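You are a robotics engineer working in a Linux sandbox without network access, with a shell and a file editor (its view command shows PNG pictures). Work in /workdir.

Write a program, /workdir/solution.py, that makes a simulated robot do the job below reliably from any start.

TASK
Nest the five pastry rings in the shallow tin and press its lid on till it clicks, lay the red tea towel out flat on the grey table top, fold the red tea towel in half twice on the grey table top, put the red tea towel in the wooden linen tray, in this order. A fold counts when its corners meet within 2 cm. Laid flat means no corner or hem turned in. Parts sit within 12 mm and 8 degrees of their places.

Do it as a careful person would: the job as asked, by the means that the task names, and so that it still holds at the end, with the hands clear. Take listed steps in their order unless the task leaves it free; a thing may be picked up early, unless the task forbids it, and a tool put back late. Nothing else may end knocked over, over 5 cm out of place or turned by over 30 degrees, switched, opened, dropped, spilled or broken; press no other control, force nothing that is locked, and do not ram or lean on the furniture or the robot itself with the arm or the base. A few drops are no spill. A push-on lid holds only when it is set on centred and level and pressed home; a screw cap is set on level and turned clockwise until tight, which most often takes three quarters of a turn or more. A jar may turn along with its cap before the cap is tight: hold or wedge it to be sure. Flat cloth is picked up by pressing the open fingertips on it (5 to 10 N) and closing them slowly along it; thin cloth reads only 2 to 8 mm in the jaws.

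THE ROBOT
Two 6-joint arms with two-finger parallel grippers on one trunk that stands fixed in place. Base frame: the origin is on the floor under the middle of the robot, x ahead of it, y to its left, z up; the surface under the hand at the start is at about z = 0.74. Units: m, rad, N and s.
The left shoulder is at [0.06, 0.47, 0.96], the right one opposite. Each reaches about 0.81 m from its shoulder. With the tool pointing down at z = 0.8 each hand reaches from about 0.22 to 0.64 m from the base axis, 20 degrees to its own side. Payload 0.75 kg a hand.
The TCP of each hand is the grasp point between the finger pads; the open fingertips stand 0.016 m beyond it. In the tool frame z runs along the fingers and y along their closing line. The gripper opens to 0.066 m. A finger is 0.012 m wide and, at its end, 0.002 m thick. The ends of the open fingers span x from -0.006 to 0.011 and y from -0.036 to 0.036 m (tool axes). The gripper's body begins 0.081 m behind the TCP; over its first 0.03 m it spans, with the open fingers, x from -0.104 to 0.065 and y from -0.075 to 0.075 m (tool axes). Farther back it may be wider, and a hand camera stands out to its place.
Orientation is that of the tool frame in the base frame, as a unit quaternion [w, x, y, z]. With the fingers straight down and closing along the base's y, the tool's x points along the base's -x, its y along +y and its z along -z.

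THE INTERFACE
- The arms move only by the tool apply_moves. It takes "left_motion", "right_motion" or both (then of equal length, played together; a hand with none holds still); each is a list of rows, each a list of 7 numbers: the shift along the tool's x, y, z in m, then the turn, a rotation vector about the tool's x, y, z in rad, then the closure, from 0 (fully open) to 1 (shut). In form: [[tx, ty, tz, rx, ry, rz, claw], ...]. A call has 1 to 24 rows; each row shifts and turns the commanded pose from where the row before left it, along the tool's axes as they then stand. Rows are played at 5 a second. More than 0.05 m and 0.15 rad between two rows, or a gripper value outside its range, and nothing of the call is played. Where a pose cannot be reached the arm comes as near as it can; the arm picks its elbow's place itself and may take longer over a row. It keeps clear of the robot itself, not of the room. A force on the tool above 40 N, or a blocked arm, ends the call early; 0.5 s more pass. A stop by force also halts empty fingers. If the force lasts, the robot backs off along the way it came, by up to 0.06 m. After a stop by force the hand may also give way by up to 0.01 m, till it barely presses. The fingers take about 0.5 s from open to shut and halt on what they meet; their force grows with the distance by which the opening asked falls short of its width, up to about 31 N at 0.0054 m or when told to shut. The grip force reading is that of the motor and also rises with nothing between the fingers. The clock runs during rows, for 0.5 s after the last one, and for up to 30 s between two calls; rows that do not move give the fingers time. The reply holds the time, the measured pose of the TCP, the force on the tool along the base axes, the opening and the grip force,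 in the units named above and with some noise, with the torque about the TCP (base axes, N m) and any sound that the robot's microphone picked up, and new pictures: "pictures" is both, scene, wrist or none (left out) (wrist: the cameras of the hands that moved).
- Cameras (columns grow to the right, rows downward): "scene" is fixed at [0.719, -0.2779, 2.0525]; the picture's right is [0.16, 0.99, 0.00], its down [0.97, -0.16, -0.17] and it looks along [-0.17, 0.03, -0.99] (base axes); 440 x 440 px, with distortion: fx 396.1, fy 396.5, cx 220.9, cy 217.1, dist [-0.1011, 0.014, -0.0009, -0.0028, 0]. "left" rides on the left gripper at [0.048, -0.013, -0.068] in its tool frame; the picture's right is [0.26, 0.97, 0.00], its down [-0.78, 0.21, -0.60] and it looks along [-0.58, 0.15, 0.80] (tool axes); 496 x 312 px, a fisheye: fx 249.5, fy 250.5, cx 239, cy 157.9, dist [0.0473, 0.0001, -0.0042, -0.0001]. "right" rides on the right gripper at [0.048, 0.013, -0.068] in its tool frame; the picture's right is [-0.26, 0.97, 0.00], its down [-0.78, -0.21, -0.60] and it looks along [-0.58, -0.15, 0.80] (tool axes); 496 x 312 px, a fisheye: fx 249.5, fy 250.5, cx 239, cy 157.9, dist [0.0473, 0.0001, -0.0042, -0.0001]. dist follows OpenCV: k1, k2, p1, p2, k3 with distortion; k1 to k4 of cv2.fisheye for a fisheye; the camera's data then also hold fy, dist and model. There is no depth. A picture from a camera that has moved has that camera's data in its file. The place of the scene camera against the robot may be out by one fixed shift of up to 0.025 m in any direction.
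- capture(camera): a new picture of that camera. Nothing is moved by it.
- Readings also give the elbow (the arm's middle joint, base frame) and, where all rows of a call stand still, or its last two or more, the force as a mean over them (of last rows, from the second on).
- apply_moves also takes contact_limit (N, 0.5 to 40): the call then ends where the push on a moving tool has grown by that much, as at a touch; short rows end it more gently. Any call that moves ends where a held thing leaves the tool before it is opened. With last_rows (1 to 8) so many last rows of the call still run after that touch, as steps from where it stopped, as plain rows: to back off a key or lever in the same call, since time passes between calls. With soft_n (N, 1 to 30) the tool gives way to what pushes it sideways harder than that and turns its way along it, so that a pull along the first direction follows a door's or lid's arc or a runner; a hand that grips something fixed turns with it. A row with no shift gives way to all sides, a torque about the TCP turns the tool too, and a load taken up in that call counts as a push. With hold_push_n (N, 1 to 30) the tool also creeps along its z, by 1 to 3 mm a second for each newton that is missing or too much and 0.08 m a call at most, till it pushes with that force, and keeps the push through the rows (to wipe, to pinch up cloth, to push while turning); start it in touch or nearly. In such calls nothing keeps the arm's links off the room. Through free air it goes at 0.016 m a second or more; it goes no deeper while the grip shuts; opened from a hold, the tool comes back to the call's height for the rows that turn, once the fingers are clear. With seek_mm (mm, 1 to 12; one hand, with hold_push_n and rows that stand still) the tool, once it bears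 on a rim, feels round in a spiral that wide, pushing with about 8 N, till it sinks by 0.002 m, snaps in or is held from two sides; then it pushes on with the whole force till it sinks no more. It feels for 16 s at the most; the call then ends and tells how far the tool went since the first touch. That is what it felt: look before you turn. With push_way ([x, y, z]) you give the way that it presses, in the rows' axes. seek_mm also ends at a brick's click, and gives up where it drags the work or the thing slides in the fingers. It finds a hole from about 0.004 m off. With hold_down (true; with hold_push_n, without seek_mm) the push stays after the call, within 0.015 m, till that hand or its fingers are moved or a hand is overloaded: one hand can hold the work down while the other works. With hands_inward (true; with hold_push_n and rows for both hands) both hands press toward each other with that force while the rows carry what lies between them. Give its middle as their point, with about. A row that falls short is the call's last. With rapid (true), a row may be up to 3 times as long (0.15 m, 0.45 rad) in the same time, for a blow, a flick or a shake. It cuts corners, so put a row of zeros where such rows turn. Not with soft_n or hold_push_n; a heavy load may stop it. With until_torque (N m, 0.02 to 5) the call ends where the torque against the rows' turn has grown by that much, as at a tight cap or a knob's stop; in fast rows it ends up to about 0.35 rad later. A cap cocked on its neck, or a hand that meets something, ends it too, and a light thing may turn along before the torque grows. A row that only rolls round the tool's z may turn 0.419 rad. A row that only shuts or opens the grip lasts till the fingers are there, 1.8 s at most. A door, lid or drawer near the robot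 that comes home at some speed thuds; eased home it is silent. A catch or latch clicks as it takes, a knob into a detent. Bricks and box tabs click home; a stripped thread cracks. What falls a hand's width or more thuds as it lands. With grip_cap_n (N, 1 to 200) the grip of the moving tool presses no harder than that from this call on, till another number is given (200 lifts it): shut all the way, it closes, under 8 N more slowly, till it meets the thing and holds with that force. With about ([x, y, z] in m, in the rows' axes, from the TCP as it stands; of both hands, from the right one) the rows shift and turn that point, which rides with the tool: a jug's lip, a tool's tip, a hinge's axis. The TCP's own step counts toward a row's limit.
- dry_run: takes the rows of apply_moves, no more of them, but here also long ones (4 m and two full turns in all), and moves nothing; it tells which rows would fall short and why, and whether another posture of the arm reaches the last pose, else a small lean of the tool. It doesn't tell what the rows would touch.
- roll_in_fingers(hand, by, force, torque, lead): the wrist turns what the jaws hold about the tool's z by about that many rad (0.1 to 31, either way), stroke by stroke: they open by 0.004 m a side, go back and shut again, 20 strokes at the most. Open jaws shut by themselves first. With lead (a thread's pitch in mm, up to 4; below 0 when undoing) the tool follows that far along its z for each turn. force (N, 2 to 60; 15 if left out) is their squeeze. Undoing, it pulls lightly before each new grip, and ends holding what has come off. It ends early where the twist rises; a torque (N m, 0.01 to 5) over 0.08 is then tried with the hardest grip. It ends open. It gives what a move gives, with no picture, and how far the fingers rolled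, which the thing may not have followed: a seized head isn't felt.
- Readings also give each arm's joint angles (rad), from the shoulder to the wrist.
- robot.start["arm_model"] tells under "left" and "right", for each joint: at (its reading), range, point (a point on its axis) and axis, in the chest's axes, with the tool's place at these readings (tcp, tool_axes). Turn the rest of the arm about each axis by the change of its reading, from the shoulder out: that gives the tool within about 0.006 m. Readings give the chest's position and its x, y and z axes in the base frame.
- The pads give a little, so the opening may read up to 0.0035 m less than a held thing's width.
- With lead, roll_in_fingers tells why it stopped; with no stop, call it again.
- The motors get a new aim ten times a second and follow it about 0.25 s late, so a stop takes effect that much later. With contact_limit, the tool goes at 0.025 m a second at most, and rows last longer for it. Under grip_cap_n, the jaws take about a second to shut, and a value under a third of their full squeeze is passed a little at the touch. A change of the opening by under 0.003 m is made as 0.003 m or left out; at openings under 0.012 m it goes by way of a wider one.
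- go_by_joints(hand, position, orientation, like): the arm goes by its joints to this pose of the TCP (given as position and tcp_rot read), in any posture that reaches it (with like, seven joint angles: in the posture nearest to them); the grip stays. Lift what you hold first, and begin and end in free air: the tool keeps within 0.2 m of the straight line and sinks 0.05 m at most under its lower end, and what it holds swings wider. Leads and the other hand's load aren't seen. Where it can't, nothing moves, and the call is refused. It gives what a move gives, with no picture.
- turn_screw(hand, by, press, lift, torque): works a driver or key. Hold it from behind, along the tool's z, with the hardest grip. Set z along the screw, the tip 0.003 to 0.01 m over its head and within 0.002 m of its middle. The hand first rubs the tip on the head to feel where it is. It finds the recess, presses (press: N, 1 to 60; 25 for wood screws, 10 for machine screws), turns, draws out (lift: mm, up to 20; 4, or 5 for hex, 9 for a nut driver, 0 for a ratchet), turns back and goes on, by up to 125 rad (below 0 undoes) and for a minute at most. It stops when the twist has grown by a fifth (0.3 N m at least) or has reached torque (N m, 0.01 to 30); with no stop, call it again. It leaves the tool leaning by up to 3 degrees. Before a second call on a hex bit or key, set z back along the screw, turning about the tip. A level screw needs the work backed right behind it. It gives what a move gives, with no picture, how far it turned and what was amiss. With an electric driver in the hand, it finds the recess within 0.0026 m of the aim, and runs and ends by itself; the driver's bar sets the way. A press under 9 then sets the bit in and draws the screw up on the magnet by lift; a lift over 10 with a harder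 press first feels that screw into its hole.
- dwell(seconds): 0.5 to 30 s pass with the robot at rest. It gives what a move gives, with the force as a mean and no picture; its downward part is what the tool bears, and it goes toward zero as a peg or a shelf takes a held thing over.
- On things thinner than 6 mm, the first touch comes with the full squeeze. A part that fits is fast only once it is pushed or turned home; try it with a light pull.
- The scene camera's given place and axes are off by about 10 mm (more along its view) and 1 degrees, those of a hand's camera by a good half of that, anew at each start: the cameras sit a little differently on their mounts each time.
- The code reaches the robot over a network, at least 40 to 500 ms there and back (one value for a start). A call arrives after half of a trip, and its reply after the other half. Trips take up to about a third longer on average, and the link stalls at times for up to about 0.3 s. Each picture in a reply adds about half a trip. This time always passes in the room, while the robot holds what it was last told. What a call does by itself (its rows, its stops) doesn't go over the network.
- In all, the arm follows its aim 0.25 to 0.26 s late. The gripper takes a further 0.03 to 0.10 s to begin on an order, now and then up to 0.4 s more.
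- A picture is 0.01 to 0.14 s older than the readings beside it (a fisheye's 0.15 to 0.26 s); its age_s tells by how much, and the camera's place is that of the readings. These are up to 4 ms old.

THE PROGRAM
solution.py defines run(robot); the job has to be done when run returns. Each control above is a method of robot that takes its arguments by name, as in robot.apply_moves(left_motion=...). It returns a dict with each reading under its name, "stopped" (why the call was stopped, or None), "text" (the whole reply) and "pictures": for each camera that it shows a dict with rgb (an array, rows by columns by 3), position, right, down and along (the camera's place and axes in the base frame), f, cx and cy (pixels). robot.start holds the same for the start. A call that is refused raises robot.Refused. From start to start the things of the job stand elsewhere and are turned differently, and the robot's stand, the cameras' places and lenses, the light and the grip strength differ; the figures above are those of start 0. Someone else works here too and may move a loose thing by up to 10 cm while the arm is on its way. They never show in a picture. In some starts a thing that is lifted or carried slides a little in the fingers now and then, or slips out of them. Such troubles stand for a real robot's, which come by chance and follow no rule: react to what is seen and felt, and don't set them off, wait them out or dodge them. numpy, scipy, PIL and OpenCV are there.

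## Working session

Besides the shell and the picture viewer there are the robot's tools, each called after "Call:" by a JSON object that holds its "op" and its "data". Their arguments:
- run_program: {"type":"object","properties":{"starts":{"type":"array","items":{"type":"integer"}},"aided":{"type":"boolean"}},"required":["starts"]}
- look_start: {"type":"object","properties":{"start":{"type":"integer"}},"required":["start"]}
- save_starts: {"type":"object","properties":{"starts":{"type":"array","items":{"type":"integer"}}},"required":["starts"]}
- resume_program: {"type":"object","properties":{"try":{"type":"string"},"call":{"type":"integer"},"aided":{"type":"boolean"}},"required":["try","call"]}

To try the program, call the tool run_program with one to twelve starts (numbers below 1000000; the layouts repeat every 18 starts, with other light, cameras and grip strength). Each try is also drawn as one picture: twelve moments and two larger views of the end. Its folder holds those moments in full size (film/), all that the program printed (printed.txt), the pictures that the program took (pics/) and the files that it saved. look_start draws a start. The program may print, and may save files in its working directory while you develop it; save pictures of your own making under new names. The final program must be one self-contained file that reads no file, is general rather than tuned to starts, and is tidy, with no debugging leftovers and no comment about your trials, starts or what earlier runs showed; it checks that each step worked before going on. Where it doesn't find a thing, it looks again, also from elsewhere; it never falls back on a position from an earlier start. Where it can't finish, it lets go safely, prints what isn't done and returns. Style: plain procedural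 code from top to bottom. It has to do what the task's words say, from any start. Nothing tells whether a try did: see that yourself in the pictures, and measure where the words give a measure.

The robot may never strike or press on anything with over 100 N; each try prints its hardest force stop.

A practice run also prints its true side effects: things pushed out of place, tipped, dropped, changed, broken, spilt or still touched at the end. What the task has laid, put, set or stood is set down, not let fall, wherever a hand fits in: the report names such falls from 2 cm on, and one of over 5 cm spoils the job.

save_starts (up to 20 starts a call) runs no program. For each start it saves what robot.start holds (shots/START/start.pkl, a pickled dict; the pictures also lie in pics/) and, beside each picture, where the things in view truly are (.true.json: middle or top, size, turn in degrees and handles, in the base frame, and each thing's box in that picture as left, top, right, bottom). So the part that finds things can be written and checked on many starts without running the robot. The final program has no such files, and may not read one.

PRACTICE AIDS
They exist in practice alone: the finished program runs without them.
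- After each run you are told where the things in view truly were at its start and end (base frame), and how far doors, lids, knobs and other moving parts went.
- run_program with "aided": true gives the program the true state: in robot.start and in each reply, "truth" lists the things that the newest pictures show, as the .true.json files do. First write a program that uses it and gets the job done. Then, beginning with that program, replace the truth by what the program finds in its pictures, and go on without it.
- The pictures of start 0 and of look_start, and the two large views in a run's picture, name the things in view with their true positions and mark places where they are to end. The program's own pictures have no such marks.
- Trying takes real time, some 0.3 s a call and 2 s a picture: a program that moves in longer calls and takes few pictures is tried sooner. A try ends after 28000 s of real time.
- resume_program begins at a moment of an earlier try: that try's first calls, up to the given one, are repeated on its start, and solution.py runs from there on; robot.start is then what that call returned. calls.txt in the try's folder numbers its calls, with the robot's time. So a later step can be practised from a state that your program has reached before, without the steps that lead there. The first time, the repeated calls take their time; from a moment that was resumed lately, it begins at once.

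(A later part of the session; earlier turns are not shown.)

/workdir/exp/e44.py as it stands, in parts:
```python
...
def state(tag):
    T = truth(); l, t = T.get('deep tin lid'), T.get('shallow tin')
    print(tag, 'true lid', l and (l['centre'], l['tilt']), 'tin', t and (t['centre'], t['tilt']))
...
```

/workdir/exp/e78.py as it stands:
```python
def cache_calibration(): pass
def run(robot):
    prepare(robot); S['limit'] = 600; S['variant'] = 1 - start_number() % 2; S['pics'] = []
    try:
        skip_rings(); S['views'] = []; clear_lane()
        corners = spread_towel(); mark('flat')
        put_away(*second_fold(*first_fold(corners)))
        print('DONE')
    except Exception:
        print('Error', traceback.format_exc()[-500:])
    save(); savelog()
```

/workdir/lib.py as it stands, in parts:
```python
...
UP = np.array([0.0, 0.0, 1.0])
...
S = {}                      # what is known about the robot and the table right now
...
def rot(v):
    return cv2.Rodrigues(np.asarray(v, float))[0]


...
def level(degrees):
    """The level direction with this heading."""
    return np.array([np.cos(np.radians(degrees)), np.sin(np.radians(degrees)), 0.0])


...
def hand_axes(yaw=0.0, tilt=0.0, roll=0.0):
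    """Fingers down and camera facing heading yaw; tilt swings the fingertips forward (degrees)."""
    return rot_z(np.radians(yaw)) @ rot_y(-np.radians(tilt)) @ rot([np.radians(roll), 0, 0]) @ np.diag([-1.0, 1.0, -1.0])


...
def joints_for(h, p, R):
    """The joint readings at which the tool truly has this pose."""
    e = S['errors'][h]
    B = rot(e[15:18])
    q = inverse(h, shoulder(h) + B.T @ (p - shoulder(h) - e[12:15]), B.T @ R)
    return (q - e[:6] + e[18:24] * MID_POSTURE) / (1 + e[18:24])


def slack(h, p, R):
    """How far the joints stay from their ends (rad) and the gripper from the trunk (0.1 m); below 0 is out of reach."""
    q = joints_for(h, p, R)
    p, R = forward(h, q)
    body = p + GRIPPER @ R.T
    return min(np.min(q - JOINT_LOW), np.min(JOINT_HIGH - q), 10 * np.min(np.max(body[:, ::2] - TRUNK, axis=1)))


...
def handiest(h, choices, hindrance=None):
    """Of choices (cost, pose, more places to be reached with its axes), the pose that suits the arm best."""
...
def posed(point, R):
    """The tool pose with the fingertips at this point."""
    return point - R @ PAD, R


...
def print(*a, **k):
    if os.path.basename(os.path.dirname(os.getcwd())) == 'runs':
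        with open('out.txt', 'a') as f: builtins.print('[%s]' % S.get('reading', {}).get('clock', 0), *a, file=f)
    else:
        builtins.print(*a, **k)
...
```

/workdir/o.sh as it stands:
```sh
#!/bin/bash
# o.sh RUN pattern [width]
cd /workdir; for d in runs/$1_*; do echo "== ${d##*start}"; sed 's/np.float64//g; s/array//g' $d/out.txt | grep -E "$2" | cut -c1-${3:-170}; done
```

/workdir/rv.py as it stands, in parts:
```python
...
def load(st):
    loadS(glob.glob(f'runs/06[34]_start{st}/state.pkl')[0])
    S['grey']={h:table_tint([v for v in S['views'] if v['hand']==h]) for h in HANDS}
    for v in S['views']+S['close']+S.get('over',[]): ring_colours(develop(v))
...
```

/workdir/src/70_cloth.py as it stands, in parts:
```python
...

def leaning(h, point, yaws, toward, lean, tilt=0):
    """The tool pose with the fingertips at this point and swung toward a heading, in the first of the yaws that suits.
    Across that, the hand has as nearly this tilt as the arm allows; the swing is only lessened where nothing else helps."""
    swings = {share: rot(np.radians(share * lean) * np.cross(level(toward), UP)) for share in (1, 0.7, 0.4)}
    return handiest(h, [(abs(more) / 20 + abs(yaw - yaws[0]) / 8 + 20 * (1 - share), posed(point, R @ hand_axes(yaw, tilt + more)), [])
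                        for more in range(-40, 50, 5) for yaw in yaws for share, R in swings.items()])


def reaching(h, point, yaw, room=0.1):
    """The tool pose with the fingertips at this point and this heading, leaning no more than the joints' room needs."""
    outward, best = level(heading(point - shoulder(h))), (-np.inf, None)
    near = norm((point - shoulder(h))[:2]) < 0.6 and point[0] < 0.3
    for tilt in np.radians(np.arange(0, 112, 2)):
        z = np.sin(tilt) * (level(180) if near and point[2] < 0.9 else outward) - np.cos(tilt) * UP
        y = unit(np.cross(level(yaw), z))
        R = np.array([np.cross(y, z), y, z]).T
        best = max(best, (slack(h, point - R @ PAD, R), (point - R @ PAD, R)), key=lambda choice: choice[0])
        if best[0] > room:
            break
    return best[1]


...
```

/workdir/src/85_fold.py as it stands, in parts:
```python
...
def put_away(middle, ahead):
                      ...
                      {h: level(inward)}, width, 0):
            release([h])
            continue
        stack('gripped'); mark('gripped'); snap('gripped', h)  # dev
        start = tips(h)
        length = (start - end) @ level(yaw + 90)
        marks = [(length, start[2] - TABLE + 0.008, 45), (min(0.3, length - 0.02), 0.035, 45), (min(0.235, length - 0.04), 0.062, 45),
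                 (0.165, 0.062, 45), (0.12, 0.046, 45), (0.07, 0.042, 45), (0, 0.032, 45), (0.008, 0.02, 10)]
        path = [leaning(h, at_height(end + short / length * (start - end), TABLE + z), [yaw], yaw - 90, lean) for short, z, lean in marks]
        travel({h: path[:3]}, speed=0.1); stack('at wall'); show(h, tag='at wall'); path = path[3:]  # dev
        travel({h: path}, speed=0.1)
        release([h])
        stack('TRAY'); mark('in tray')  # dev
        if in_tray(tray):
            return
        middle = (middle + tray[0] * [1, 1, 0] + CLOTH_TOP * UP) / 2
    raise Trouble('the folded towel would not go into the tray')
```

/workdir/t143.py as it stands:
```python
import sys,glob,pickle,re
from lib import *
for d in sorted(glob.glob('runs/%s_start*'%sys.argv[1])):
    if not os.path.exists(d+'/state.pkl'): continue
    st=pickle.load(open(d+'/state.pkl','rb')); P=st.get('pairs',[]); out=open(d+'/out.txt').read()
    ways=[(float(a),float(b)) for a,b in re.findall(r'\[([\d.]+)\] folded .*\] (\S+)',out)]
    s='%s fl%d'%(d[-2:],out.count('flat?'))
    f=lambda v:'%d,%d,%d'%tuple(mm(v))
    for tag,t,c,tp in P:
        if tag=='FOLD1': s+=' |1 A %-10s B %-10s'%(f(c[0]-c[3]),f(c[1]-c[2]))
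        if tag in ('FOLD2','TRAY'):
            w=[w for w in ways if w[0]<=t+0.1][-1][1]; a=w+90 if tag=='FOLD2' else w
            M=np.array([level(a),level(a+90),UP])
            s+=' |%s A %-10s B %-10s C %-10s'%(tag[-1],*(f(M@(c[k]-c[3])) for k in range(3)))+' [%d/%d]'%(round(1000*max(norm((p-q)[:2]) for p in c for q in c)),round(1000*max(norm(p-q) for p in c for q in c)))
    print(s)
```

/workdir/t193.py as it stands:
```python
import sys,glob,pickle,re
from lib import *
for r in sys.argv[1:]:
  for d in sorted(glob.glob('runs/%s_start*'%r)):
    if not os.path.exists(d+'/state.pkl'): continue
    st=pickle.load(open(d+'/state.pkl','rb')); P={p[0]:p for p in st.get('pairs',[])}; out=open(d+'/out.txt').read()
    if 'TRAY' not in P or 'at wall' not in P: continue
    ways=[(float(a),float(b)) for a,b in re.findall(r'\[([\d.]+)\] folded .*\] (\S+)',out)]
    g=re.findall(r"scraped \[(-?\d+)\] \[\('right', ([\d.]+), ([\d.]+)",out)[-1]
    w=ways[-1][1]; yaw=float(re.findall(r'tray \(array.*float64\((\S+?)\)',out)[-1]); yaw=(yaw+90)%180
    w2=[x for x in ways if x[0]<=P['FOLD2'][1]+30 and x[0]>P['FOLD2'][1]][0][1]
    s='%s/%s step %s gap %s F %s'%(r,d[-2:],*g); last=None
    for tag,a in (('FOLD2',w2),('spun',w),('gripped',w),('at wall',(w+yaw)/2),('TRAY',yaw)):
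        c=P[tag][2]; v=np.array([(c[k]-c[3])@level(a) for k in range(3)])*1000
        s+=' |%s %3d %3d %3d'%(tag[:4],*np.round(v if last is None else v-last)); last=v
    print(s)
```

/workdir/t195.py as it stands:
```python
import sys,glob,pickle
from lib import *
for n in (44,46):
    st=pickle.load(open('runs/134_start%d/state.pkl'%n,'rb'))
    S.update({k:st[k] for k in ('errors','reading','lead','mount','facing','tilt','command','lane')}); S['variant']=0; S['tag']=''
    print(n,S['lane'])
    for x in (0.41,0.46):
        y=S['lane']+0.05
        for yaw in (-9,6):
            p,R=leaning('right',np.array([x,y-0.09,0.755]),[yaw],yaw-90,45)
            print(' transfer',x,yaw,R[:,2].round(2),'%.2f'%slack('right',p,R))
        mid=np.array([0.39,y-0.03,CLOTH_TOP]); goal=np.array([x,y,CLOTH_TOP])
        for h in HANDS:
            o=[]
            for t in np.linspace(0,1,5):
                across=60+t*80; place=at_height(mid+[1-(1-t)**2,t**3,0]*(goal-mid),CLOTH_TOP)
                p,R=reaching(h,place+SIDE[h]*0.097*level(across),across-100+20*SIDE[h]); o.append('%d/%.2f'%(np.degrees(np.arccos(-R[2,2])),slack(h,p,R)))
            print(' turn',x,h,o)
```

```bash
cd /workdir && cat > t196.py <<'E'
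import sys,glob,pickle
from lib import *
st=pickle.load(open('runs/134_start44/state.pkl','rb'))
S.update({k:st[k] for k in ('errors','reading','lead','mount','facing','tilt','command','lane')})
for x in (0.41,0.46):
  for yaw in (-9,6):
    o=[]
    for y,z in ((-0.12,0.755),(-0.16,0.77),(-0.2,0.8),(-0.25,0.8),(-0.3,0.8),(-0.4,0.78),(-0.5,0.77),(-0.58,0.77)):
        ok=[l for l in range(0,46,5) if slack('right',*posed(np.array([x,y,z]),rot(np.radians(l)*np.cross(level(yaw-90),UP))@hand_axes(yaw,0)))>0.1]
        o.append('%.2f:%s'%(y,(min(ok),max(ok)) if ok else None))
    print(x,yaw,' '.join(o))
p,R=posed(np.array([0.41,-0.13,0.755]),rot(np.radians(45)*np.cross(level(-99),UP))@hand_axes(-9,0)); print(joints_for('right',p,R).round(2))
E
python3 t196.py; grep -n "def slack" -A14 src/10_base.py
```

```text
0.41 -9 -0.12:(0, 25) -0.16:(0, 35) -0.20:(0, 45) -0.25:(0, 45) -0.30:(0, 45) -0.40:(0, 45) -0.50:(0, 45) -0.58:(0, 45)
0.41 6 -0.12:(0, 30) -0.16:(0, 40) -0.20:(0, 45) -0.25:(0, 45) -0.30:(0, 45) -0.40:(0, 45) -0.50:(0, 45) -0.58:(0, 45)
0.46 -9 -0.12:(0, 15) -0.16:(0, 25) -0.20:(0, 35) -0.25:(0, 45) -0.30:(0, 45) -0.40:(0, 45) -0.50:(0, 45) -0.58:(0, 45)
0.46 6 -0.12:(0, 20) -0.16:(0, 30) -0.20:(0, 45) -0.25:(0, 45) -0.30:(0, 45) -0.40:(0, 45) -0.50:(0, 45) -0.58:(0, 45)
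[ 0.93  1.46  0.2  -0.45  2.18  0.97]
144:def slack(h, p, R):
145-    """How far the joints stay from their ends (rad) and the gripper from the trunk (0.1 m); below 0 is out of reach."""
146-    q = joints_for(h, p, R)
147-    p, R = forward(h, q)
148-    body = p + GRIPPER @ R.T
149-    return min(np.min(q - JOINT_LOW), np.min(JOINT_HIGH - q), 10 * np.min(np.max(body[:, ::2] - TRUNK, axis=1)))
150-
151-
152-def read_pose(h):
153-    w, x, y, z = S['reading'][h + '_tcp_rot']
154-    return np.array(S['reading'][h + '_position'], float), Rotation.from_quat([x, y, z, w]).as_matrix()
155-
156-
157-def read_joints(h):
158-    return inverse(h, *read_pose(h))
```

```bash
cd /workdir && python3 - <<'E'
p='src/70_cloth.py'; s=open(p).read()
old=s[s.index('def leaning('):s.index('def reaching(')]
new='''def leaning(h, point, yaws, toward, lean, tilt=0, worth=30):
    """The tool pose with the fingertips at this point and swung toward a heading, in the first of the yaws that suits.
    Across that, the hand has as nearly this tilt as the arm allows. worth weighs the swing against yaw and tilt."""
    swings = {lost: rot(np.radians((1 - lost) * lean) * np.cross(level(toward), UP)) for lost in (0, 0.2, 0.4, 0.6)}
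    return handiest(h, [(abs(more) / 20 + abs(yaw - yaws[0]) / 8 + worth * lost, posed(point, R @ hand_axes(yaw, tilt + more)), [])
                        for more in range(-40, 50, 5) for yaw in yaws for lost, R in swings.items()])


'''
s=s.replace(old,new); open(p,'w').write(s)
p='src/85_fold.py'; s=open(p).read()
s=s.replace("""[yaw], yaw - 90, lean) for short, z, lean in marks]""","""[yaw], yaw - 90, lean, worth=0.7)
                for short, z, lean in marks]""")
open(p,'w').write(s)
E
./build.sh exp/e78.py; sed -i "s/\[yaw\],yaw-90,45)/[yaw],yaw-90,45,worth=0.7)/" t195.py; python3 t195.py | grep transfer
```

```text
 transfer 0.41 -9 [-0.07 -0.45 -0.89] 0.15
 transfer 0.41 6 [ 0.05 -0.45 -0.89] 0.21
 transfer 0.46 -9 [-0.05 -0.31 -0.95] 0.13
 transfer 0.46 6 [ 0.03 -0.31 -0.95] 0.19
 transfer 0.41 -9 [-0.09 -0.58 -0.81] 0.21
 transfer 0.41 6 [ 0.07 -0.7  -0.71] 0.18
 transfer 0.46 -9 [-0.07 -0.45 -0.89] 0.20
 transfer 0.46 6 [ 0.06 -0.58 -0.81] 0.16
```

Call:
{"op": "run_program", "data": {"starts": [38,41,43,44,45,46,47,51,52,53,62,64], "aided": true}}

```text
start 38: the program ran to its end; ended at 477 s after 259 calls; force stops 0; side effects: none; picture: runs/135_start38/film.png
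truly, at the start (base frame, m): shallow tin middle [0.259, 0.143, 0.759], turned 101.0 degrees; purple pastry ring middle [0.431, 0.162, 0.767], turned -24.0 degrees; blue pastry ring middle [0.413, 0.212, 0.767], turned 146.0 degrees; green pastry ring middle [0.266, 0.226, 0.767], turned 68.0 degrees; yellow pastry ring middle [0.345, 0.186, 0.767], turned -91.0 degrees; red pastry ring middle [0.366, 0.052, 0.767], turned 147.0 degrees; deep tin lid middle [0.546, 0.066, 0.773], turned -76.0 degrees; red tea towel middle [0.387, -0.171, 0.757], its own corners [[0.265, -0.097, 0.77], [0.3, -0.291, 0.741], [0.528, -0.259, 0.755], [0.511, -0.104, 0.741]], 25% lying open; grey table top top [0.548, -0.173, 0.74], turned -90.0 degrees; linen tray top [0.385, -0.451, 0.746], turned -92.0 degrees; pastry board middle [0.339, 0.131, 0.746], turned -91.0 degrees; wooden coaster middle [0.554, 0.122, 0.744], turned -100.0 degrees; wooden linen tray middle [0.385, -0.451, 0.757], turned -92.0 degrees; blue washing tub middle [0.568, 0.342, 0.772], turned -90.0 degrees
truly, at the end (base frame, m): shallow tin middle [0.259, 0.143, 0.759], turned 101.0 degrees; purple pastry ring middle [0.431, 0.162, 0.767], turned -24.0 degrees; blue pastry ring middle [0.413, 0.212, 0.767], turned 146.0 degrees; green pastry ring middle [0.266, 0.226, 0.767], turned 68.0 degrees; yellow pastry ring middle [0.345, 0.186, 0.767], turned -91.0 degrees; red pastry ring middle [0.374, 0.062, 0.767], turned 160.0 degrees; deep tin lid middle [0.546, 0.066, 0.773], turned -76.0 degrees; red tea towel middle [0.386, -0.464, 0.754], its own corners [[0.496, -0.379, 0.749], [0.503, -0.384, 0.752], [0.5, -0.383, 0.752], [0.505, -0.377, 0.747]], 24% lying open; grey table top top [0.548, -0.173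, 0.74], turned -90.0 degrees; linen tray top [0.384, -0.445, 0.746], turned -91.0 degrees; pastry board middle [0.339, 0.131, 0.746], turned -91.0 degrees; wooden linen tray middle [0.384, -0.445, 0.757], turned -91.0 degrees; blue washing tub middle [0.568, 0.342, 0.772], turned -90.0 degrees; wooden coaster middle [0.554, 0.122, 0.744], turned -100.0 degrees

start 41: the program ran to its end; ended at 469 s after 253 calls; force stops 0; side effects: none; picture: runs/135_start41/film.png
truly, at the start (base frame, m): shallow tin middle [0.338, 0.166, 0.759], turned -108.0 degrees; purple pastry ring middle [0.456, 0.371, 0.752], turned 179.0 degrees; blue pastry ring middle [0.243, 0.141, 0.761], turned 46.0 degrees; green pastry ring middle [0.257, 0.271, 0.767], turned -37.0 degrees; yellow pastry ring middle [0.371, 0.332, 0.767], turned -79.0 degrees; red pastry ring middle [0.486, 0.227, 0.767], turned -75.0 degrees; deep tin lid middle [0.625, 0.229, 0.771], turned 159.0 degrees; red tea towel middle [0.437, -0.071, 0.757], its own corners [[0.315, 0.003, 0.77], [0.35, -0.191, 0.741], [0.578, -0.159, 0.755], [0.561, -0.004, 0.741]], 25% lying open; grey table top top [0.598, -0.073, 0.74], turned -90.0 degrees; linen tray top [0.438, -0.357, 0.746], turned -74.0 degrees; pastry board middle [0.376, 0.244, 0.746], turned -92.0 degrees; wooden coaster middle [0.585, 0.176, 0.744], turned -92.0 degrees; wooden linen tray middle [0.438, -0.357, 0.757], turned -74.0 degrees; blue washing tub middle [0.618, 0.442, 0.772], turned -90.0 degrees
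truly, at the end (base frame, m): shallow tin middle [0.338, 0.166, 0.759], turned -108.0 degrees; purple pastry ring middle [0.456, 0.371, 0.752], turned 179.0 degrees; blue pastry ring middle [0.243, 0.141, 0.761], turned 46.0 degrees; green pastry ring middle [0.257, 0.271, 0.767], turned -37.0 degrees; yellow pastry ring middle [0.371, 0.332, 0.767], turned -79.0 degrees; red pastry ring middle [0.486, 0.227, 0.767], turned -75.0 degrees; deep tin lid middle [0.625, 0.229, 0.771], turned 159.0 degrees; red tea towel middle [0.443, -0.371, 0.752], its own corners [[0.547, -0.274, 0.752], [0.541, -0.275, 0.753], [0.558, -0.28, 0.749], [0.552, -0.27, 0.747]], 25% lying open; grey table top top [0.598, -0.073, 0.74], turned -90.0 degrees; linen tray top [0.446, -0.356, 0.746], turned -85.0 degrees; pastry board middle [0.376, 0.244, 0.746], turned -92.0 degrees; wooden linen tray middle [0.446, -0.356, 0.757], turned -85.0 degrees; wooden coaster middle [0.585, 0.176, 0.744], turned -92.0 degrees; blue washing tub middle [0.618, 0.442, 0.772], turned -90.0 degrees

start 43: the program ran to its end; ended at 464 s after 244 calls; force stops 0; side effects: none; picture: runs/135_start43/film.png
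truly, at the start (base frame, m): shallow tin middle [0.401, 0.094, 0.759], turned -3.0 degrees; purple pastry ring middle [0.465, 0.269, 0.767], turned 14.0 degrees; blue pastry ring middle [0.29, 0.167, 0.767], turned -96.0 degrees; green pastry ring middle [0.25, 0.262, 0.767], turned -18.0 degrees; yellow pastry ring middle [0.323, 0.269, 0.767], turned -131.0 degrees; red pastry ring middle [0.487, 0.156, 0.767], turned 73.0 degrees; deep tin lid middle [0.595, 0.187, 0.775], turned 37.0 degrees; red tea towel middle [0.437, -0.121, 0.757], its own corners [[0.315, -0.047, 0.77], [0.35, -0.241, 0.741], [0.578, -0.209, 0.755], [0.561, -0.054, 0.741]], 25% lying open; grey table top top [0.598, -0.123, 0.74], turned -90.0 degrees; linen tray top [0.422, -0.475, 0.746], turned -81.0 degrees; pastry board middle [0.378, 0.187, 0.746], turned -90.0 degrees; wooden linen tray middle [0.422, -0.475, 0.757], turned -81.0 degrees; wooden coaster middle [0.614, 0.172, 0.744], turned -68.0 degrees
truly, at the end (base frame, m): shallow tin middle [0.401, 0.094, 0.759], turned -3.0 degrees; purple pastry ring middle [0.465, 0.269, 0.767], turned 14.0 degrees; blue pastry ring middle [0.29, 0.167, 0.767], turned -96.0 degrees; green pastry ring middle [0.25, 0.262, 0.767], turned -18.0 degrees; yellow pastry ring middle [0.323, 0.269, 0.767], turned -131.0 degrees; red pastry ring middle [0.487, 0.156, 0.767], turned 73.0 degrees; deep tin lid middle [0.595, 0.187, 0.775], turned 37.0 degrees; red tea towel middle [0.423, -0.476, 0.751], its own corners [[0.541, -0.388, 0.749], [0.533, -0.38, 0.751], [0.534, -0.396, 0.758], [0.544, -0.388, 0.747]], 26% lying open; grey table top top [0.598, -0.123, 0.74], turned -90.0 degrees; linen tray top [0.43, -0.472, 0.746], turned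 -87.0 degrees; pastry board middle [0.378, 0.187, 0.746], turned -90.0 degrees; wooden linen tray middle [0.43, -0.472, 0.757], turned -87.0 degrees; wooden coaster middle [0.614, 0.172, 0.744], turned -68.0 degrees; blue washing tub middle [0.632, 0.391, 0.772], turned -90.0 degrees

start 44: the program ran to its end; ended at 531 s after 260 calls; force stops 0; side effects: none; picture: runs/135_start44/film.png
truly, at the start (base frame, m): shallow tin middle [0.366, 0.179, 0.759], turned -88.0 degrees; purple pastry ring middle [0.493, 0.307, 0.767], turned 92.0 degrees; blue pastry ring middle [0.278, 0.152, 0.767], turned 23.0 degrees; green pastry ring middle [0.437, 0.336, 0.762], turned 56.0 degrees; yellow pastry ring middle [0.27, 0.272, 0.767], turned -86.0 degrees; red pastry ring middle [0.499, 0.171, 0.767], turned -44.0 degrees; deep tin lid middle [0.632, 0.175, 0.773], turned -2.0 degrees; red tea towel middle [0.437, -0.071, 0.757], its own corners [[0.315, 0.003, 0.77], [0.35, -0.191, 0.741], [0.578, -0.159, 0.755], [0.561, -0.004, 0.741]], 25% lying open; grey table top top [0.598, -0.073, 0.74], turned -90.0 degrees; linen tray top [0.421, -0.427, 0.746], turned -108.0 degrees; pastry board middle [0.364, 0.224, 0.746], turned -88.0 degrees; wooden coaster middle [0.572, 0.179, 0.744], turned -100.0 degrees
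truly, at the end (base frame, m): shallow tin middle [0.366, 0.179, 0.759], turned -88.0 degrees; purple pastry ring middle [0.493, 0.307, 0.767], turned 92.0 degrees; blue pastry ring middle [0.278, 0.152, 0.767], turned 23.0 degrees; green pastry ring middle [0.437, 0.336, 0.762], turned 56.0 degrees; yellow pastry ring middle [0.27, 0.272, 0.767], turned -86.0 degrees; red pastry ring middle [0.499, 0.171, 0.767], turned -44.0 degrees; deep tin lid middle [0.632, 0.175, 0.773], turned -2.0 degrees; red tea towel middle [0.397, -0.441, 0.755], its own corners [[0.489, -0.352, 0.75], [0.494, -0.353, 0.751], [0.489, -0.345, 0.752], [0.493, -0.355, 0.747]], 23% lying open; grey table top top [0.598, -0.073, 0.74], turned -90.0 degrees; linen tray top [0.421, -0.426, 0.746], turned -100.0 degrees; pastry board middle [0.364, 0.224, 0.746], turned -88.0 degrees; wooden linen tray middle [0.421, -0.426, 0.757], turned -100.0 degrees; wooden coaster middle [0.572, 0.179, 0.744], turned -100.0 degrees

start 45: the program ran to its end; ended at 602 s after 324 calls; force stops 0; side effects: none; picture: runs/135_start45/film.png
truly, at the start (base frame, m): shallow tin middle [0.371, 0.085, 0.757], turned -116.0 degrees; purple pastry ring middle [0.408, 0.191, 0.767], turned 13.0 degrees; blue pastry ring middle [0.28, 0.094, 0.767], turned -166.0 degrees; green pastry ring middle [0.308, 0.259, 0.767], turned -14.0 degrees; yellow pastry ring middle [0.332, 0.179, 0.767], turned -163.0 degrees; red pastry ring middle [0.502, 0.132, 0.767], turned 20.0 degrees; deep tin lid middle [0.632, 0.151, 0.772], turned -173.0 degrees; red tea towel middle [0.437, -0.121, 0.757], its own corners [[0.315, -0.047, 0.77], [0.35, -0.241, 0.741], [0.578, -0.209, 0.755],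 [0.561, -0.054, 0.741]], 25% lying open; grey table top top [0.598, -0.123, 0.74], turned -90.0 degrees; linen tray top [0.411, -0.522, 0.746], turned -81.0 degrees; wooden linen tray middle [0.411, -0.522, 0.757], turned -81.0 degrees; pastry board middle [0.378, 0.187, 0.746], turned -90.0 degrees
truly, at the end (base frame, m): shallow tin middle [0.371, 0.085, 0.757], turned -116.0 degrees; purple pastry ring middle [0.408, 0.191, 0.767], turned 13.0 degrees; blue pastry ring middle [0.28, 0.094, 0.767], turned -166.0 degrees; green pastry ring middle [0.308, 0.259, 0.767], turned -14.0 degrees; yellow pastry ring middle [0.332, 0.179, 0.767], turned -163.0 degrees; red pastry ring middle [0.502, 0.132, 0.767], turned 20.0 degrees; deep tin lid middle [0.632, 0.151, 0.772], turned -173.0 degrees; red tea towel middle [0.41, -0.111, 0.745], its own corners [[0.51, -0.009, 0.745], [0.512, -0.004, 0.756], [0.504, -0.008, 0.748], [0.516, -0.015, 0.741]], 26% lying open; grey table top top [0.598, -0.123, 0.74], turned -90.0 degrees; linen tray top [0.413, -0.52, 0.746], turned -82.0 degrees; wooden linen tray middle [0.413, -0.52, 0.757], turned -82.0 degrees; pastry board middle [0.378, 0.187, 0.746], turned -90.0 degrees; teal t-shirt middle [0.679, -0.755, 0.775], its own corners (two of the hem, then the upper outer ends) [[0.76, -0.76, 0.742], [0.684, -0.778, 0.741], [0.663, -0.657, 0.741], [0.74, -0.828, 0.743]], the middle of its top edge [0.587, -0.703, 0.742], 17% lying open; blue washing tub middle [0.586, 0.382, 0.772], turned -91.0 degrees

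start 46: the program ran to its end; ended at 452 s after 250 calls; force stops 0; side effects: none; picture: runs/135_start46/film.png
truly, at the start (base frame, m): shallow tin middle [0.297, 0.083, 0.757], turned -64.0 degrees; purple pastry ring middle [0.306, 0.219, 0.767], turned -155.0 degrees; blue pastry ring middle [0.301, 0.168, 0.767], turned -133.0 degrees; green pastry ring middle [0.281, 0.278, 0.767], turned -109.0 degrees; yellow pastry ring middle [0.389, 0.269, 0.767], turned 112.0 degrees; red pastry ring middle [0.476, 0.136, 0.767], turned -92.0 degrees; deep tin lid middle [0.636, 0.139, 0.773], turned -176.0 degrees; red tea towel middle [0.437, -0.121, 0.757], its own corners [[0.315, -0.048, 0.77], [0.35, -0.241, 0.741], [0.578, -0.209, 0.755], [0.561, -0.054, 0.741]], 25% lying open; grey table top top [0.598, -0.123, 0.74], turned -90.0 degrees; linen tray top [0.455, -0.428, 0.746], turned -114.0 degrees; pastry board middle [0.382, 0.183, 0.746], turned -92.0 degrees; wooden linen tray middle [0.455, -0.428, 0.757], turned -114.0 degrees
truly, at the end (base frame, m): shallow tin middle [0.297, 0.083, 0.757], turned -64.0 degrees; purple pastry ring middle [0.306, 0.219, 0.767], turned -155.0 degrees; blue pastry ring middle [0.301, 0.168, 0.767], turned -133.0 degrees; green pastry ring middle [0.281, 0.278, 0.767], turned -109.0 degrees; yellow pastry ring middle [0.389, 0.269, 0.767], turned 112.0 degrees; red pastry ring middle [0.476, 0.136, 0.767], turned -92.0 degrees; deep tin lid middle [0.636, 0.139, 0.773], turned -176.0 degrees; red tea towel middle [0.438, -0.446, 0.755], its own corners [[0.566, -0.401, 0.748], [0.58, -0.402, 0.747], [0.583, -0.396, 0.748], [0.572, -0.406, 0.747]], 24% lying open; grey table top top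 [0.598, -0.123, 0.74], turned -90.0 degrees; linen tray top [0.448, -0.424, 0.746], turned -99.0 degrees; pastry board middle [0.382, 0.183, 0.746], turned -92.0 degrees; wooden linen tray middle [0.448, -0.424, 0.757], turned -99.0 degrees; wooden coaster middle [0.61, 0.193, 0.744], turned -71.0 degrees; blue washing tub middle [0.645, 0.383, 0.772], turned -92.0 degrees

start 47: the program ran to its end; ended at 473 s after 257 calls; force stops 0; side effects: none; picture: runs/135_start47/film.png
truly, at the start (base frame, m): shallow tin middle [0.332, 0.1, 0.759], turned 13.0 degrees; purple pastry ring middle [0.261, 0.174, 0.767], turned -63.0 degrees; blue pastry ring middle [0.249, 0.092, 0.767], turned -169.0 degrees; green pastry ring middle [0.375, 0.183, 0.767], turned -49.0 degrees; yellow pastry ring middle [0.377, 0.275, 0.762], turned -71.0 degrees; red pastry ring middle [0.484, 0.217, 0.767], turned 163.0 degrees; deep tin lid middle [0.629, 0.218, 0.771], turned -122.0 degrees; red tea towel middle [0.437, -0.121, 0.757], its own corners [[0.315, -0.047, 0.77], [0.35, -0.241, 0.741], [0.578, -0.209, 0.755], [0.561, -0.054, 0.741]], 25% lying open; grey table top top [0.598, -0.123, 0.74], turned -90.0 degrees; linen tray top [0.441, -0.479, 0.746], turned -88.0 degrees; pastry board middle [0.363, 0.165, 0.746], turned -92.0 degrees; wooden linen tray middle [0.441, -0.479, 0.757], turned -88.0 degrees; wooden coaster middle [0.583, 0.167, 0.744], turned -92.0 degrees
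truly, at the end (base frame, m): shallow tin middle [0.332, 0.1, 0.759], turned 13.0 degrees; purple pastry ring middle [0.261, 0.174, 0.767], turned -63.0 degrees; blue pastry ring middle [0.249, 0.092, 0.767], turned -169.0 degrees; green pastry ring middle [0.375, 0.183, 0.767], turned -49.0 degrees; yellow pastry ring middle [0.377, 0.275, 0.762], turned -71.0 degrees; red pastry ring middle [0.484, 0.217, 0.767], turned 163.0 degrees; deep tin lid middle [0.629, 0.218, 0.771], turned -122.0 degrees; red tea towel middle [0.438, -0.493, 0.751], its own corners [[0.551, -0.409, 0.749], [0.553, -0.408, 0.75], [0.567, -0.419, 0.761], [0.551, -0.406, 0.747]], 26% lying open; grey table top top [0.598, -0.123, 0.74], turned -90.0 degrees; linen tray top [0.442, -0.475, 0.746], turned -89.0 degrees; pastry board middle [0.363, 0.165, 0.746], turned -92.0 degrees; wooden linen tray middle [0.442, -0.475, 0.757], turned -89.0 degrees; wooden coaster middle [0.583, 0.167, 0.744], turned -92.0 degrees; blue washing tub middle [0.651, 0.38, 0.772], turned -91.0 degrees

start 51: the program ran to its end; ended at 462 s after 256 calls; force stops 0; side effects: none; picture: runs/135_start51/film.png
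truly, at the start (base frame, m): shallow tin middle [0.456, 0.101, 0.759], turned 179.0 degrees; purple pastry ring middle [0.363, 0.207, 0.767], turned -46.0 degrees; blue pastry ring middle [0.27, 0.276, 0.767], turned -2.0 degrees; green pastry ring middle [0.26, 0.215, 0.767], turned 21.0 degrees; yellow pastry ring middle [0.406, 0.297, 0.763], turned -48.0 degrees; red pastry ring middle [0.496, 0.221, 0.767], turned -50.0 degrees; deep tin lid middle [0.637, 0.161, 0.772], turned -2.0 degrees; red tea towel middle [0.437, -0.121, 0.757], its own corners [[0.315, -0.047, 0.77], [0.35, -0.241, 0.741], [0.578, -0.209, 0.755], [0.561, -0.054, 0.741]], 25% lying open; grey table top top [0.598, -0.123, 0.74], turned -90.0 degrees; linen tray top [0.446, -0.436, 0.746], turned -113.0 degrees; wooden linen tray middle [0.446, -0.436, 0.757], turned -113.0 degrees
truly, at the end (base frame, m): shallow tin middle [0.456, 0.101, 0.759], turned 179.0 degrees; purple pastry ring middle [0.363, 0.207, 0.767], turned -46.0 degrees; blue pastry ring middle [0.27, 0.276, 0.767], turned -2.0 degrees; green pastry ring middle [0.26, 0.215, 0.767], turned 21.0 degrees; yellow pastry ring middle [0.406, 0.297, 0.763], turned -48.0 degrees; red pastry ring middle [0.496, 0.221, 0.767], turned -50.0 degrees; deep tin lid middle [0.637, 0.161, 0.772], turned -2.0 degrees; red tea towel middle [0.444, -0.431, 0.751], its own corners [[0.565, -0.36, 0.749], [0.576, -0.369, 0.755], [0.573, -0.366, 0.755], [0.565, -0.358, 0.747]], 25% lying open; grey table top top [0.598, -0.123, 0.74], turned -90.0 degrees; linen tray top [0.445, -0.434, 0.746], turned -99.0 degrees; pastry board middle [0.378, 0.187, 0.746], turned -90.0 degrees; wooden linen tray middle [0.445, -0.434, 0.757],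 turned -99.0 degrees; blue washing tub middle [0.633, 0.384, 0.772], turned -91.0 degrees

start 52: the program ran to its end; ended at 600 s after 316 calls; force stops 0; side effects: none; picture: runs/135_start52/film.png
truly, at the start (base frame, m): shallow tin middle [0.333, 0.114, 0.759], turned -31.0 degrees; purple pastry ring middle [0.502, 0.229, 0.767], turned 110.0 degrees; blue pastry ring middle [0.247, 0.171, 0.767], turned 131.0 degrees; green pastry ring middle [0.288, 0.285, 0.762], turned -79.0 degrees; yellow pastry ring middle [0.371, 0.253, 0.767], turned -59.0 degrees; red pastry ring middle [0.43, 0.143, 0.767], turned 97.0 degrees; deep tin lid middle [0.596, 0.162, 0.774], turned 77.0 degrees; red tea towel middle [0.437, -0.121, 0.757], its own corners [[0.315, -0.047, 0.77], [0.35, -0.241, 0.741], [0.578, -0.209, 0.755], [0.561, -0.054, 0.741]], 25% lying open; grey table top top [0.598, -0.123, 0.74], turned -90.0 degrees; linen tray top [0.458, -0.398, 0.746], turned -73.0 degrees; pastry board middle [0.368, 0.168, 0.746], turned -95.0 degrees; wooden coaster middle [0.635, 0.17, 0.744], turned -125.0 degrees
truly, at the end (base frame, m): shallow tin middle [0.333, 0.114, 0.759], turned -31.0 degrees; purple pastry ring middle [0.502, 0.229, 0.767], turned 110.0 degrees; blue pastry ring middle [0.247, 0.171, 0.767], turned 131.0 degrees; green pastry ring middle [0.288, 0.285, 0.762], turned -79.0 degrees; yellow pastry ring middle [0.371, 0.253, 0.767], turned -59.0 degrees; red pastry ring middle [0.43, 0.143, 0.767], turned 97.0 degrees; deep tin lid middle [0.596, 0.162, 0.774], turned 77.0 degrees; red tea towel middle [0.465, -0.409, 0.754], its own corners [[0.579, -0.331, 0.75], [0.581, -0.328, 0.751], [0.579, -0.322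, 0.751], [0.569, -0.335, 0.747]], 23% lying open; grey table top top [0.598, -0.123, 0.74], turned -90.0 degrees; linen tray top [0.47, -0.403, 0.746], turned -86.0 degrees; pastry board middle [0.368, 0.168, 0.746], turned -95.0 degrees; wooden linen tray middle [0.47, -0.403, 0.757], turned -86.0 degrees; wooden coaster middle [0.635, 0.17, 0.744], turned -125.0 degrees; blue washing tub middle [0.636, 0.382, 0.772], turned -94.0 degrees

start 53: the program ran to its end; ended at 528 s after 261 calls; force stops 0; side effects: none; picture: runs/135_start53/film.png
truly, at the start (base frame, m): shallow tin middle [0.351, 0.115, 0.759], turned -113.0 degrees; purple pastry ring middle [0.408, 0.264, 0.767], turned 93.0 degrees; blue pastry ring middle [0.311, 0.223, 0.767], turned -107.0 degrees; green pastry ring middle [0.323, 0.294, 0.763], turned 176.0 degrees; yellow pastry ring middle [0.264, 0.131, 0.767], turned 3.0 degrees; red pastry ring middle [0.47, 0.163, 0.767], turned -60.0 degrees; deep tin lid middle [0.577, 0.113, 0.772], turned -107.0 degrees; red tea towel middle [0.437, -0.121, 0.757], its own corners [[0.315, -0.047, 0.77], [0.35, -0.241, 0.741], [0.578, -0.209, 0.755], [0.561, -0.054, 0.741]], 25% lying open; grey table top top [0.598, -0.123, 0.74], turned -90.0 degrees; linen tray top [0.403, -0.376, 0.746], turned -85.0 degrees; pastry board middle [0.378, 0.187, 0.746], turned -90.0 degrees; wooden linen tray middle [0.403, -0.376, 0.757], turned -85.0 degrees
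truly, at the end (base frame, m): shallow tin middle [0.351, 0.115, 0.759], turned -113.0 degrees; purple pastry ring middle [0.408, 0.264, 0.767], turned 93.0 degrees; blue pastry ring middle [0.311, 0.223, 0.767], turned -107.0 degrees; green pastry ring middle [0.323, 0.294, 0.763], turned 176.0 degrees; yellow pastry ring middle [0.264, 0.131, 0.767], turned 3.0 degrees; red pastry ring middle [0.47, 0.163, 0.767], turned -60.0 degrees; deep tin lid middle [0.577, 0.113, 0.772], turned -107.0 degrees; red tea towel middle [0.423, -0.391, 0.751], its own corners [[0.546, -0.316, 0.749], [0.551, -0.315, 0.751], [0.548, -0.332, 0.754], [0.547, -0.311, 0.747]], 26% lying open; grey table top top [0.598, -0.123, 0.74], turned -90.0 degrees; linen tray top [0.412, -0.373, 0.746], turned -91.0 degrees; pastry board middle [0.378, 0.187, 0.746], turned -90.0 degrees; wooden linen tray middle [0.412, -0.373, 0.757], turned -91.0 degrees; wooden coaster middle [0.607, 0.166, 0.744], turned -96.0 degrees; blue washing tub middle [0.647, 0.385, 0.772], turned -90.0 degrees

start 62: the program ran to its end; ended at 532 s after 250 calls; force stops 0; side effects: none; picture: runs/135_start62/film.png
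truly, at the start (base frame, m): shallow tin middle [0.366, 0.179, 0.759], turned -88.0 degrees; purple pastry ring middle [0.493, 0.307, 0.767], turned 92.0 degrees; blue pastry ring middle [0.278, 0.152, 0.767], turned 23.0 degrees; green pastry ring middle [0.437, 0.336, 0.762], turned 56.0 degrees; yellow pastry ring middle [0.27, 0.272, 0.767], turned -86.0 degrees; red pastry ring middle [0.499, 0.171, 0.767], turned -44.0 degrees; deep tin lid middle [0.632, 0.175, 0.773], turned -2.0 degrees; red tea towel middle [0.437, -0.071, 0.757], its own corners [[0.315, 0.003, 0.77], [0.35, -0.191, 0.741], [0.578, -0.159, 0.755], [0.561, -0.004, 0.741]], 25% lying open; grey table top top [0.598, -0.073, 0.74], turned -90.0 degrees; linen tray top [0.421, -0.427, 0.746], turned -108.0 degrees; pastry board middle [0.364, 0.224, 0.746], turned -88.0 degrees; wooden coaster middle [0.572, 0.179, 0.744], turned -100.0 degrees; wooden linen tray middle [0.421, -0.427, 0.757], turned -108.0 degrees; blue washing tub middle [0.64, 0.438, 0.772], turned -89.0 degrees
truly, at the end (base frame, m): shallow tin middle [0.366, 0.179, 0.759], turned -88.0 degrees; purple pastry ring middle [0.493, 0.307, 0.767], turned 92.0 degrees; blue pastry ring middle [0.278, 0.152, 0.767], turned 23.0 degrees; green pastry ring middle [0.437, 0.336, 0.762], turned 56.0 degrees; yellow pastry ring middle [0.27, 0.272, 0.767], turned -86.0 degrees; red pastry ring middle [0.499, 0.171, 0.767], turned -44.0 degrees; deep tin lid middle [0.632, 0.175, 0.773], turned -2.0 degrees; red tea towel middle [0.415, -0.442, 0.752], its own corners [[0.547, -0.39, 0.749], [0.555, -0.393, 0.755], [0.553, -0.402, 0.753], [0.545, -0.39, 0.747]], 26% lying open; grey table top top [0.598, -0.073, 0.74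], turned -90.0 degrees; linen tray top [0.422, -0.425, 0.746], turned -100.0 degrees; pastry board middle [0.364, 0.224, 0.746], turned -88.0 degrees; wooden linen tray middle [0.422, -0.425, 0.757], turned -100.0 degrees; wooden coaster middle [0.572, 0.179, 0.744], turned -100.0 degrees

start 64: the program ran to its end; ended at 550 s after 304 calls; force stops 0; side effects: none; picture: runs/135_start64/film.png
truly, at the start (base frame, m): shallow tin middle [0.297, 0.083, 0.757], turned -64.0 degrees; purple pastry ring middle [0.306, 0.219, 0.767], turned -155.0 degrees; blue pastry ring middle [0.301, 0.168, 0.767], turned -133.0 degrees; green pastry ring middle [0.281, 0.278, 0.767], turned -109.0 degrees; yellow pastry ring middle [0.389, 0.269, 0.767], turned 112.0 degrees; red pastry ring middle [0.476, 0.136, 0.767], turned -92.0 degrees; deep tin lid middle [0.636, 0.139, 0.773], turned -176.0 degrees; red tea towel middle [0.437, -0.121, 0.757], its own corners [[0.315, -0.048, 0.77], [0.35, -0.241, 0.741], [0.578, -0.209, 0.755], [0.561, -0.054, 0.741]], 25% lying open; grey table top top [0.598, -0.123, 0.74], turned -90.0 degrees; linen tray top [0.455, -0.428, 0.746], turned -114.0 degrees; pastry board middle [0.382, 0.183, 0.746], turned -92.0 degrees; wooden coaster middle [0.61, 0.193, 0.744], turned -71.0 degrees
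truly, at the end (base frame, m): shallow tin middle [0.297, 0.083, 0.757], turned -64.0 degrees; purple pastry ring middle [0.306, 0.219, 0.767], turned -155.0 degrees; blue pastry ring middle [0.301, 0.168, 0.767], turned -133.0 degrees; green pastry ring middle [0.281, 0.278, 0.767], turned -109.0 degrees; yellow pastry ring middle [0.389, 0.269, 0.767], turned 112.0 degrees; red pastry ring middle [0.476, 0.136, 0.767], turned -92.0 degrees; deep tin lid middle [0.636, 0.139, 0.773], turned -176.0 degrees; red tea towel middle [0.455, -0.427, 0.752], its own corners [[0.595, -0.372, 0.753], [0.593, -0.353, 0.747], [0.569, -0.374, 0.751], [0.553, -0.347, 0.747]], 26% lying open; grey table top top [0.598, -0.123, 0.74], turned -90.0 degrees; linen tray top [0.45, -0.422, 0.746], turned -97.0 degrees; pastry board middle [0.382, 0.183, 0.746], turned -92.0 degrees; wooden linen tray middle [0.45, -0.422, 0.757], turned -97.0 degrees; wooden coaster middle [0.61, 0.193, 0.744], turned -71.0 degrees; blue washing tub middle [0.645, 0.383, 0.772], turned -92.0 degrees
```

```bash
cd /workdir && python3 t143.py 135; python3 t193.py 135; ./o.sh 135 'Error|fell short|in tray by|flat\?' 230 | grep -v "^== " | cut -c1-230 | head -50
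```

```text
38 fl1 |1 A -9,-4,17   B -9,10,15   |2 A 5,2,1      B 3,-6,3     C 5,1,5      [9/9] |Y A -2,9,2     B -7,2,5     C -6,5,5     [9/9]
41 fl1 |1 A -12,-2,16  B -18,22,16  |2 A -1,3,9     B -3,2,9     C -4,-5,11   [9/13] |Y A -3,6,5     B -2,12,6    C -11,-3,2   [18/18]
43 fl1 |1 A -17,-2,5   B -10,14,18  |2 A 9,9,0      B 20,13,4    C 12,13,7    [24/25] |Y A 1,3,2      B 10,9,4     C -5,12,11   [16/17]
44 fl1 |1 A -9,-10,18  B -13,15,8   |2 A 5,2,6      B 3,4,7      C 10,10,7    [14/16] |Y A 2,4,3      B 2,-1,4     C 9,5,5      [11/12]
45 fl3 |1 A -8,1,12    B -17,19,7   |2 A 8,4,4      B 11,2,16    C 9,11,6     [14/20]
46 fl1 |1 A -20,-3,2   B -15,18,17  |2 A 5,10,1     B 5,-1,0     C 9,0,5      [11/12] |Y A 4,7,1      B 5,-7,0     C 11,-10,1   [18/18]
47 fl1 |1 A -15,-10,17 B -7,8,9     |2 A 2,5,4      B 2,9,5      C 3,-1,10    [10/11] |Y A -3,0,2     B -2,-2,3    C -15,-15,14 [21/25]
51 fl1 |1 A -9,-7,17   B -28,22,12  |2 A 3,7,4      B -8,-6,8    C -3,-4,8    [17/17] |Y A -2,0,2     B -10,-12,8  C -7,-9,8    [16/17]
52 fl2 |1 A -2,-6,16   B -16,14,10  |2 A 4,-5,5     B 8,-6,6     C 8,-6,8     [10/13] |Y A 1,-11,3    B 4,-13,4    C 10,-13,4   [16/17]
53 fl1 |1 A -5,-3,13   B -5,11,14   |2 A 3,1,1      B 6,-6,5     C 5,4,5      [10/10] |Y A -5,2,2     B -4,-4,4    C -21,1,7    [21/22]
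62 fl1 |1 A -2,-7,14   B -8,9,6     |2 A 0,-2,2     B 6,-8,7     C 6,-5,8     [10/12] |Y A 0,-2,2     B -2,-10,8   C -11,-9,6   [14/16]
64 fl2 |1 A -24,-10,19 B -3,33,21   |2 A -25,-45,8  B -10,-47,0  C -17,-19,3  [51/52] |Y A -21,-44,6  B -3,-40,0   C -26,-18,4  [49/49]
135/38 step 3 gap 0.0035 F 32.6 |FOLD   5   4   5 |spun  -1  -1   0 |grip   0   0  -3 |at w   0  -6  -4 |TRAY  -6  -4  -4
135/41 step 3 gap 0.0035 F 33.1 |FOLD  -1  -3  -3 |spun   1   0  -2 |grip   0   0  -3 |at w   1   0  -1 |TRAY  -4   0  -1
135/43 step 3 gap 0.011 F 27.0 |FOLD   8  19  11 |spun   1   0  -1 |grip  -1   0  -3 |at w   3   0  -3 |TRAY -10 -11 -12
135/44 step 3 gap 0.0129 F 33.0 |FOLD   4   3  10 |spun   0   0   3 |grip   0   0   0 |at w   0  -2  -5 |TRAY  -2   0   1
135/46 step 3 gap 0.0041 F 33.1 |FOLD   5   5   9 |spun   0  -1  -1 |grip   3   2   1 |at w   1   0   0 |TRAY  -5  -1   2
135/47 step 3 gap 0.0035 F 32.8 |FOLD   2   2   3 |spun   0   0  -3 |grip   1   2   0 |at w   1   1   0 |TRAY  -6  -6 -13
135/51 step 3 gap 0.0113 F 30.9 |FOLD   3  -8  -3 |spun  -2   0   0 |grip   0   1   0 |at w   0   0  -1 |TRAY  -3  -2  -3
135/52 step 3 gap 0.006 F 28.4 |FOLD   4   8   8 |spun   1   2   3 |grip   1   0   1 |at w  -1  -1  -1 |TRAY  -2  -3   1
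135/53 step 3 gap 0.0032 F 28.3 |FOLD   3   6   4 |spun   0   1  -1 |grip   0  -1  -5 |at w   0  -1  -3 |TRAY  -8 -10 -16
135/62 step 3 gap 0.0096 F 20.7 |FOLD   0   7   6 |spun   0   0  -1 |grip   1   1   1 |at w   0  -1  -4 |TRAY  -1  -8 -12
135/64 step 3 gap 0.0137 F 28.9 |FOLD -19  -4 -14 |spun  -1   0   0 |grip  -2  -3  -1 |at w  -2  -2  -7 |TRAY   5   8  -3
[147.8] flat? [[0.223, 0.012], [0.222, -0.343], [0.733, -0.322], [0.72, 0.029]] sides [0.354 0.511 0.352 0.498] tucked [np.False_, np.False_, np.False_, np.False_] area 1.02 scores [0.84 0.9  0.95 0.95]
[476.6] in tray by [10, 16, 23]
[147.9] flat? [[0.253, 0.078], [0.253, -0.269], [0.76, -0.268], [0.765, 0.08]] sides [0.348 0.507 0.347 0.512] tucked [np.False_, np.False_, np.False_, np.False_] area 1.00 scores [0.9  0.93 0.92 0.93]
[469.1] in tray by [21, 27, 32]
[154.2] flat? [[0.255, 0.016], [0.257, -0.327], [0.773, -0.321], [0.763, 0.03]] sides [0.343 0.516 0.351 0.509] tucked [np.False_, np.False_, np.False_, np.False_] area 1.02 scores [0.84 0.93 0.86 0.95]
[173.5] a move fell short: ["row 1 (row 1: the arm would meet the robot's body; short by 0.001 m and 0.052 rad)"]
[464.3] in tray by [30, 34, 37]
[160.4] flat? [[0.251, 0.075], [0.255, -0.272], [0.763, -0.274], [0.768, 0.078]] sides [0.347 0.508 0.352 0.517] tucked [np.False_, np.False_, np.False_, np.False_] area 1.02 scores [0.91 0.91 0.93 0.94]
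[530.7] in tray by [9, 18, 23]
[119.7] a move fell short: ['row 3 (row 3: the arm is stretched; short by 0.012 m and 0.035 rad)']
[158.8] flat? [[0.258, 0.02], [0.246, -0.316], [0.576, -0.349], [0.605, -0.0]] sides [0.336 0.332 0.35  0.348] tucked [np.False_, np.False_, np.False_, np.False_] area 0.67 scores [0.9  0.79 0.94 0.94]
[243.5] flat? [[0.225, 0.012], [0.245, -0.335], [0.723, -0.361], [0.739, -0.012]] sides [0.348 0.478 0.349 0.515] tucked [np.False_, np.False_, np.False_, np.False_] area 0.99 scores [0.94 0.87 0.95 0.94]
[332.0] flat? [[0.231, 0.015], [0.243, -0.331], [0.754, -0.316], [0.745, 0.032]] sides [0.346 0.51  0.348 0.514] tucked [np.False_, np.False_, np.False_, np.False_] area 1.00 scores [0.9  0.95 0.94 0.94]
[602.2] Error lse {h: claw for h in goals}, **options)
    if S['reading']['clock'] > S.get('limit', 1e9): raise RuntimeError('time limit')
RuntimeError: time limit
[149.6] flat? [[0.243, 0.016], [0.255, -0.329], [0.766, -0.316], [0.758, 0.035]] sides [0.345 0.511 0.351 0.516] tucked [np.False_, np.False_, np.False_, np.False_] area 1.02 scores [0.93 0.89 0.93 0.95]
[428.3] a move fell short: stopped in row 6 (right hand): the held thing left the tool; the commanded pose is now the measured one
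[451.7] in tray by [9, 19, 25]
[149.5] flat? [[0.243, 0.026], [0.259, -0.319], [0.765, -0.308], [0.759, 0.043]] sides [0.346 0.506 0.351 0.516] tucked [np.False_, np.False_, np.False_, np.False_] area 1.01 scores [0.93 0.89 0.95 0.94]
[472.8] in tray by [16, 22, 26]
[93.6] a move fell short: stopped in row 6 (left hand): the held thing left the tool; the commanded pose is now the measured one
[145.6] flat? [[0.235, 0.025], [0.256, -0.327], [0.765, -0.303], [0.757, 0.051]] sides [0.353 0.509 0.354 0.523] tucked [np.False_, np.False_, np.False_, np.False_] area 1.02 scores [0.94 0.96 0.95 0.93]
[461.5] in tray by [32, 38, 41]
[162.0] flat? [[0.235, 0.034], [0.248, -0.311], [0.729, -0.311], [0.749, 0.036]] sides [0.345 0.481 0.347 0.514] tucked [np.False_, np.False_, np.False_, np.False_] area 0.99 scores [0.94 0.88 0.85 0.94]
[247.7] flat? [[0.237, 0.036], [0.237, -0.307], [0.735, -0.306], [0.749, 0.044]] sides [0.343 0.498 0.35  0.513] tucked [np.False_, np.False_, np.False_, np.False_] area 0.99 scores [0.93 0.92 0.85 0.92]
[600.0] in tray by [22, 29, 36]
[162.8] flat? [[0.232, 0.04], [0.248, -0.306], [0.75, -0.3], [0.751, 0.05]] sides [0.347 0.502 0.35  0.519] tucked [np.False_, np.False_, np.False_, np.False_] area 1.01 scores [0.92 0.88 0.94 0.93]
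[504.0] a move fell short: stopped in row 6 (right hand): the held thing left the tool; the commanded pose is now the measured one
[527.6] in tray by [17, 22, 28]
[165.3] flat? [[0.25, 0.079], [0.259, -0.26], [0.762, -0.263], [0.767, 0.087]] sides [0.339 0.503 0.35  0.517] tucked [np.False_, np.False_, np.False_, np.False_] area 1.00 scores [0.88 0.89 0.9  0.93]
[192.1] a move fell short: stopped in row 6 (right hand): the held thing left the tool; the commanded pose is now the measured one
[531.8] in tray by [9, 16, 23]
[150.7] flat? [[0.243, 0.014], [0.28, -0.34], [0.758, -0.327], [0.76, 0.025]] sides [0.356 0.479 0.352 0.517] tucked [np.False_, np.True_, np.False_, np.False_] area 1.02 scores [0.9  0.75 0.94 0.94]
[170.3] a move fell short: stopped in row 6 (right hand): the held thing left the tool; the commanded pose is now the measured one
[222.6] flat? [[0.243, 0.015], [0.24, -0.334], [0.734, -0.368], [0.758, -0.017]] sides [0.348 0.495 0.352 0.516] tucked [np.False_, np.False_, np.False_, np.False_] area 1.01 scores [0.93 0.94 0.94 0.95]
[362.7] a move fell short: stopped in row 6 (right hand): the held thing left the tool; the commanded pose is now the measured one
[390.1] a move fell short: ["row 4 (row 4: the arm can't take that pose from this posture; short by 0.004 m and 0.087 rad)"]
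[549.6] in tray by [30, 37, 40]
```

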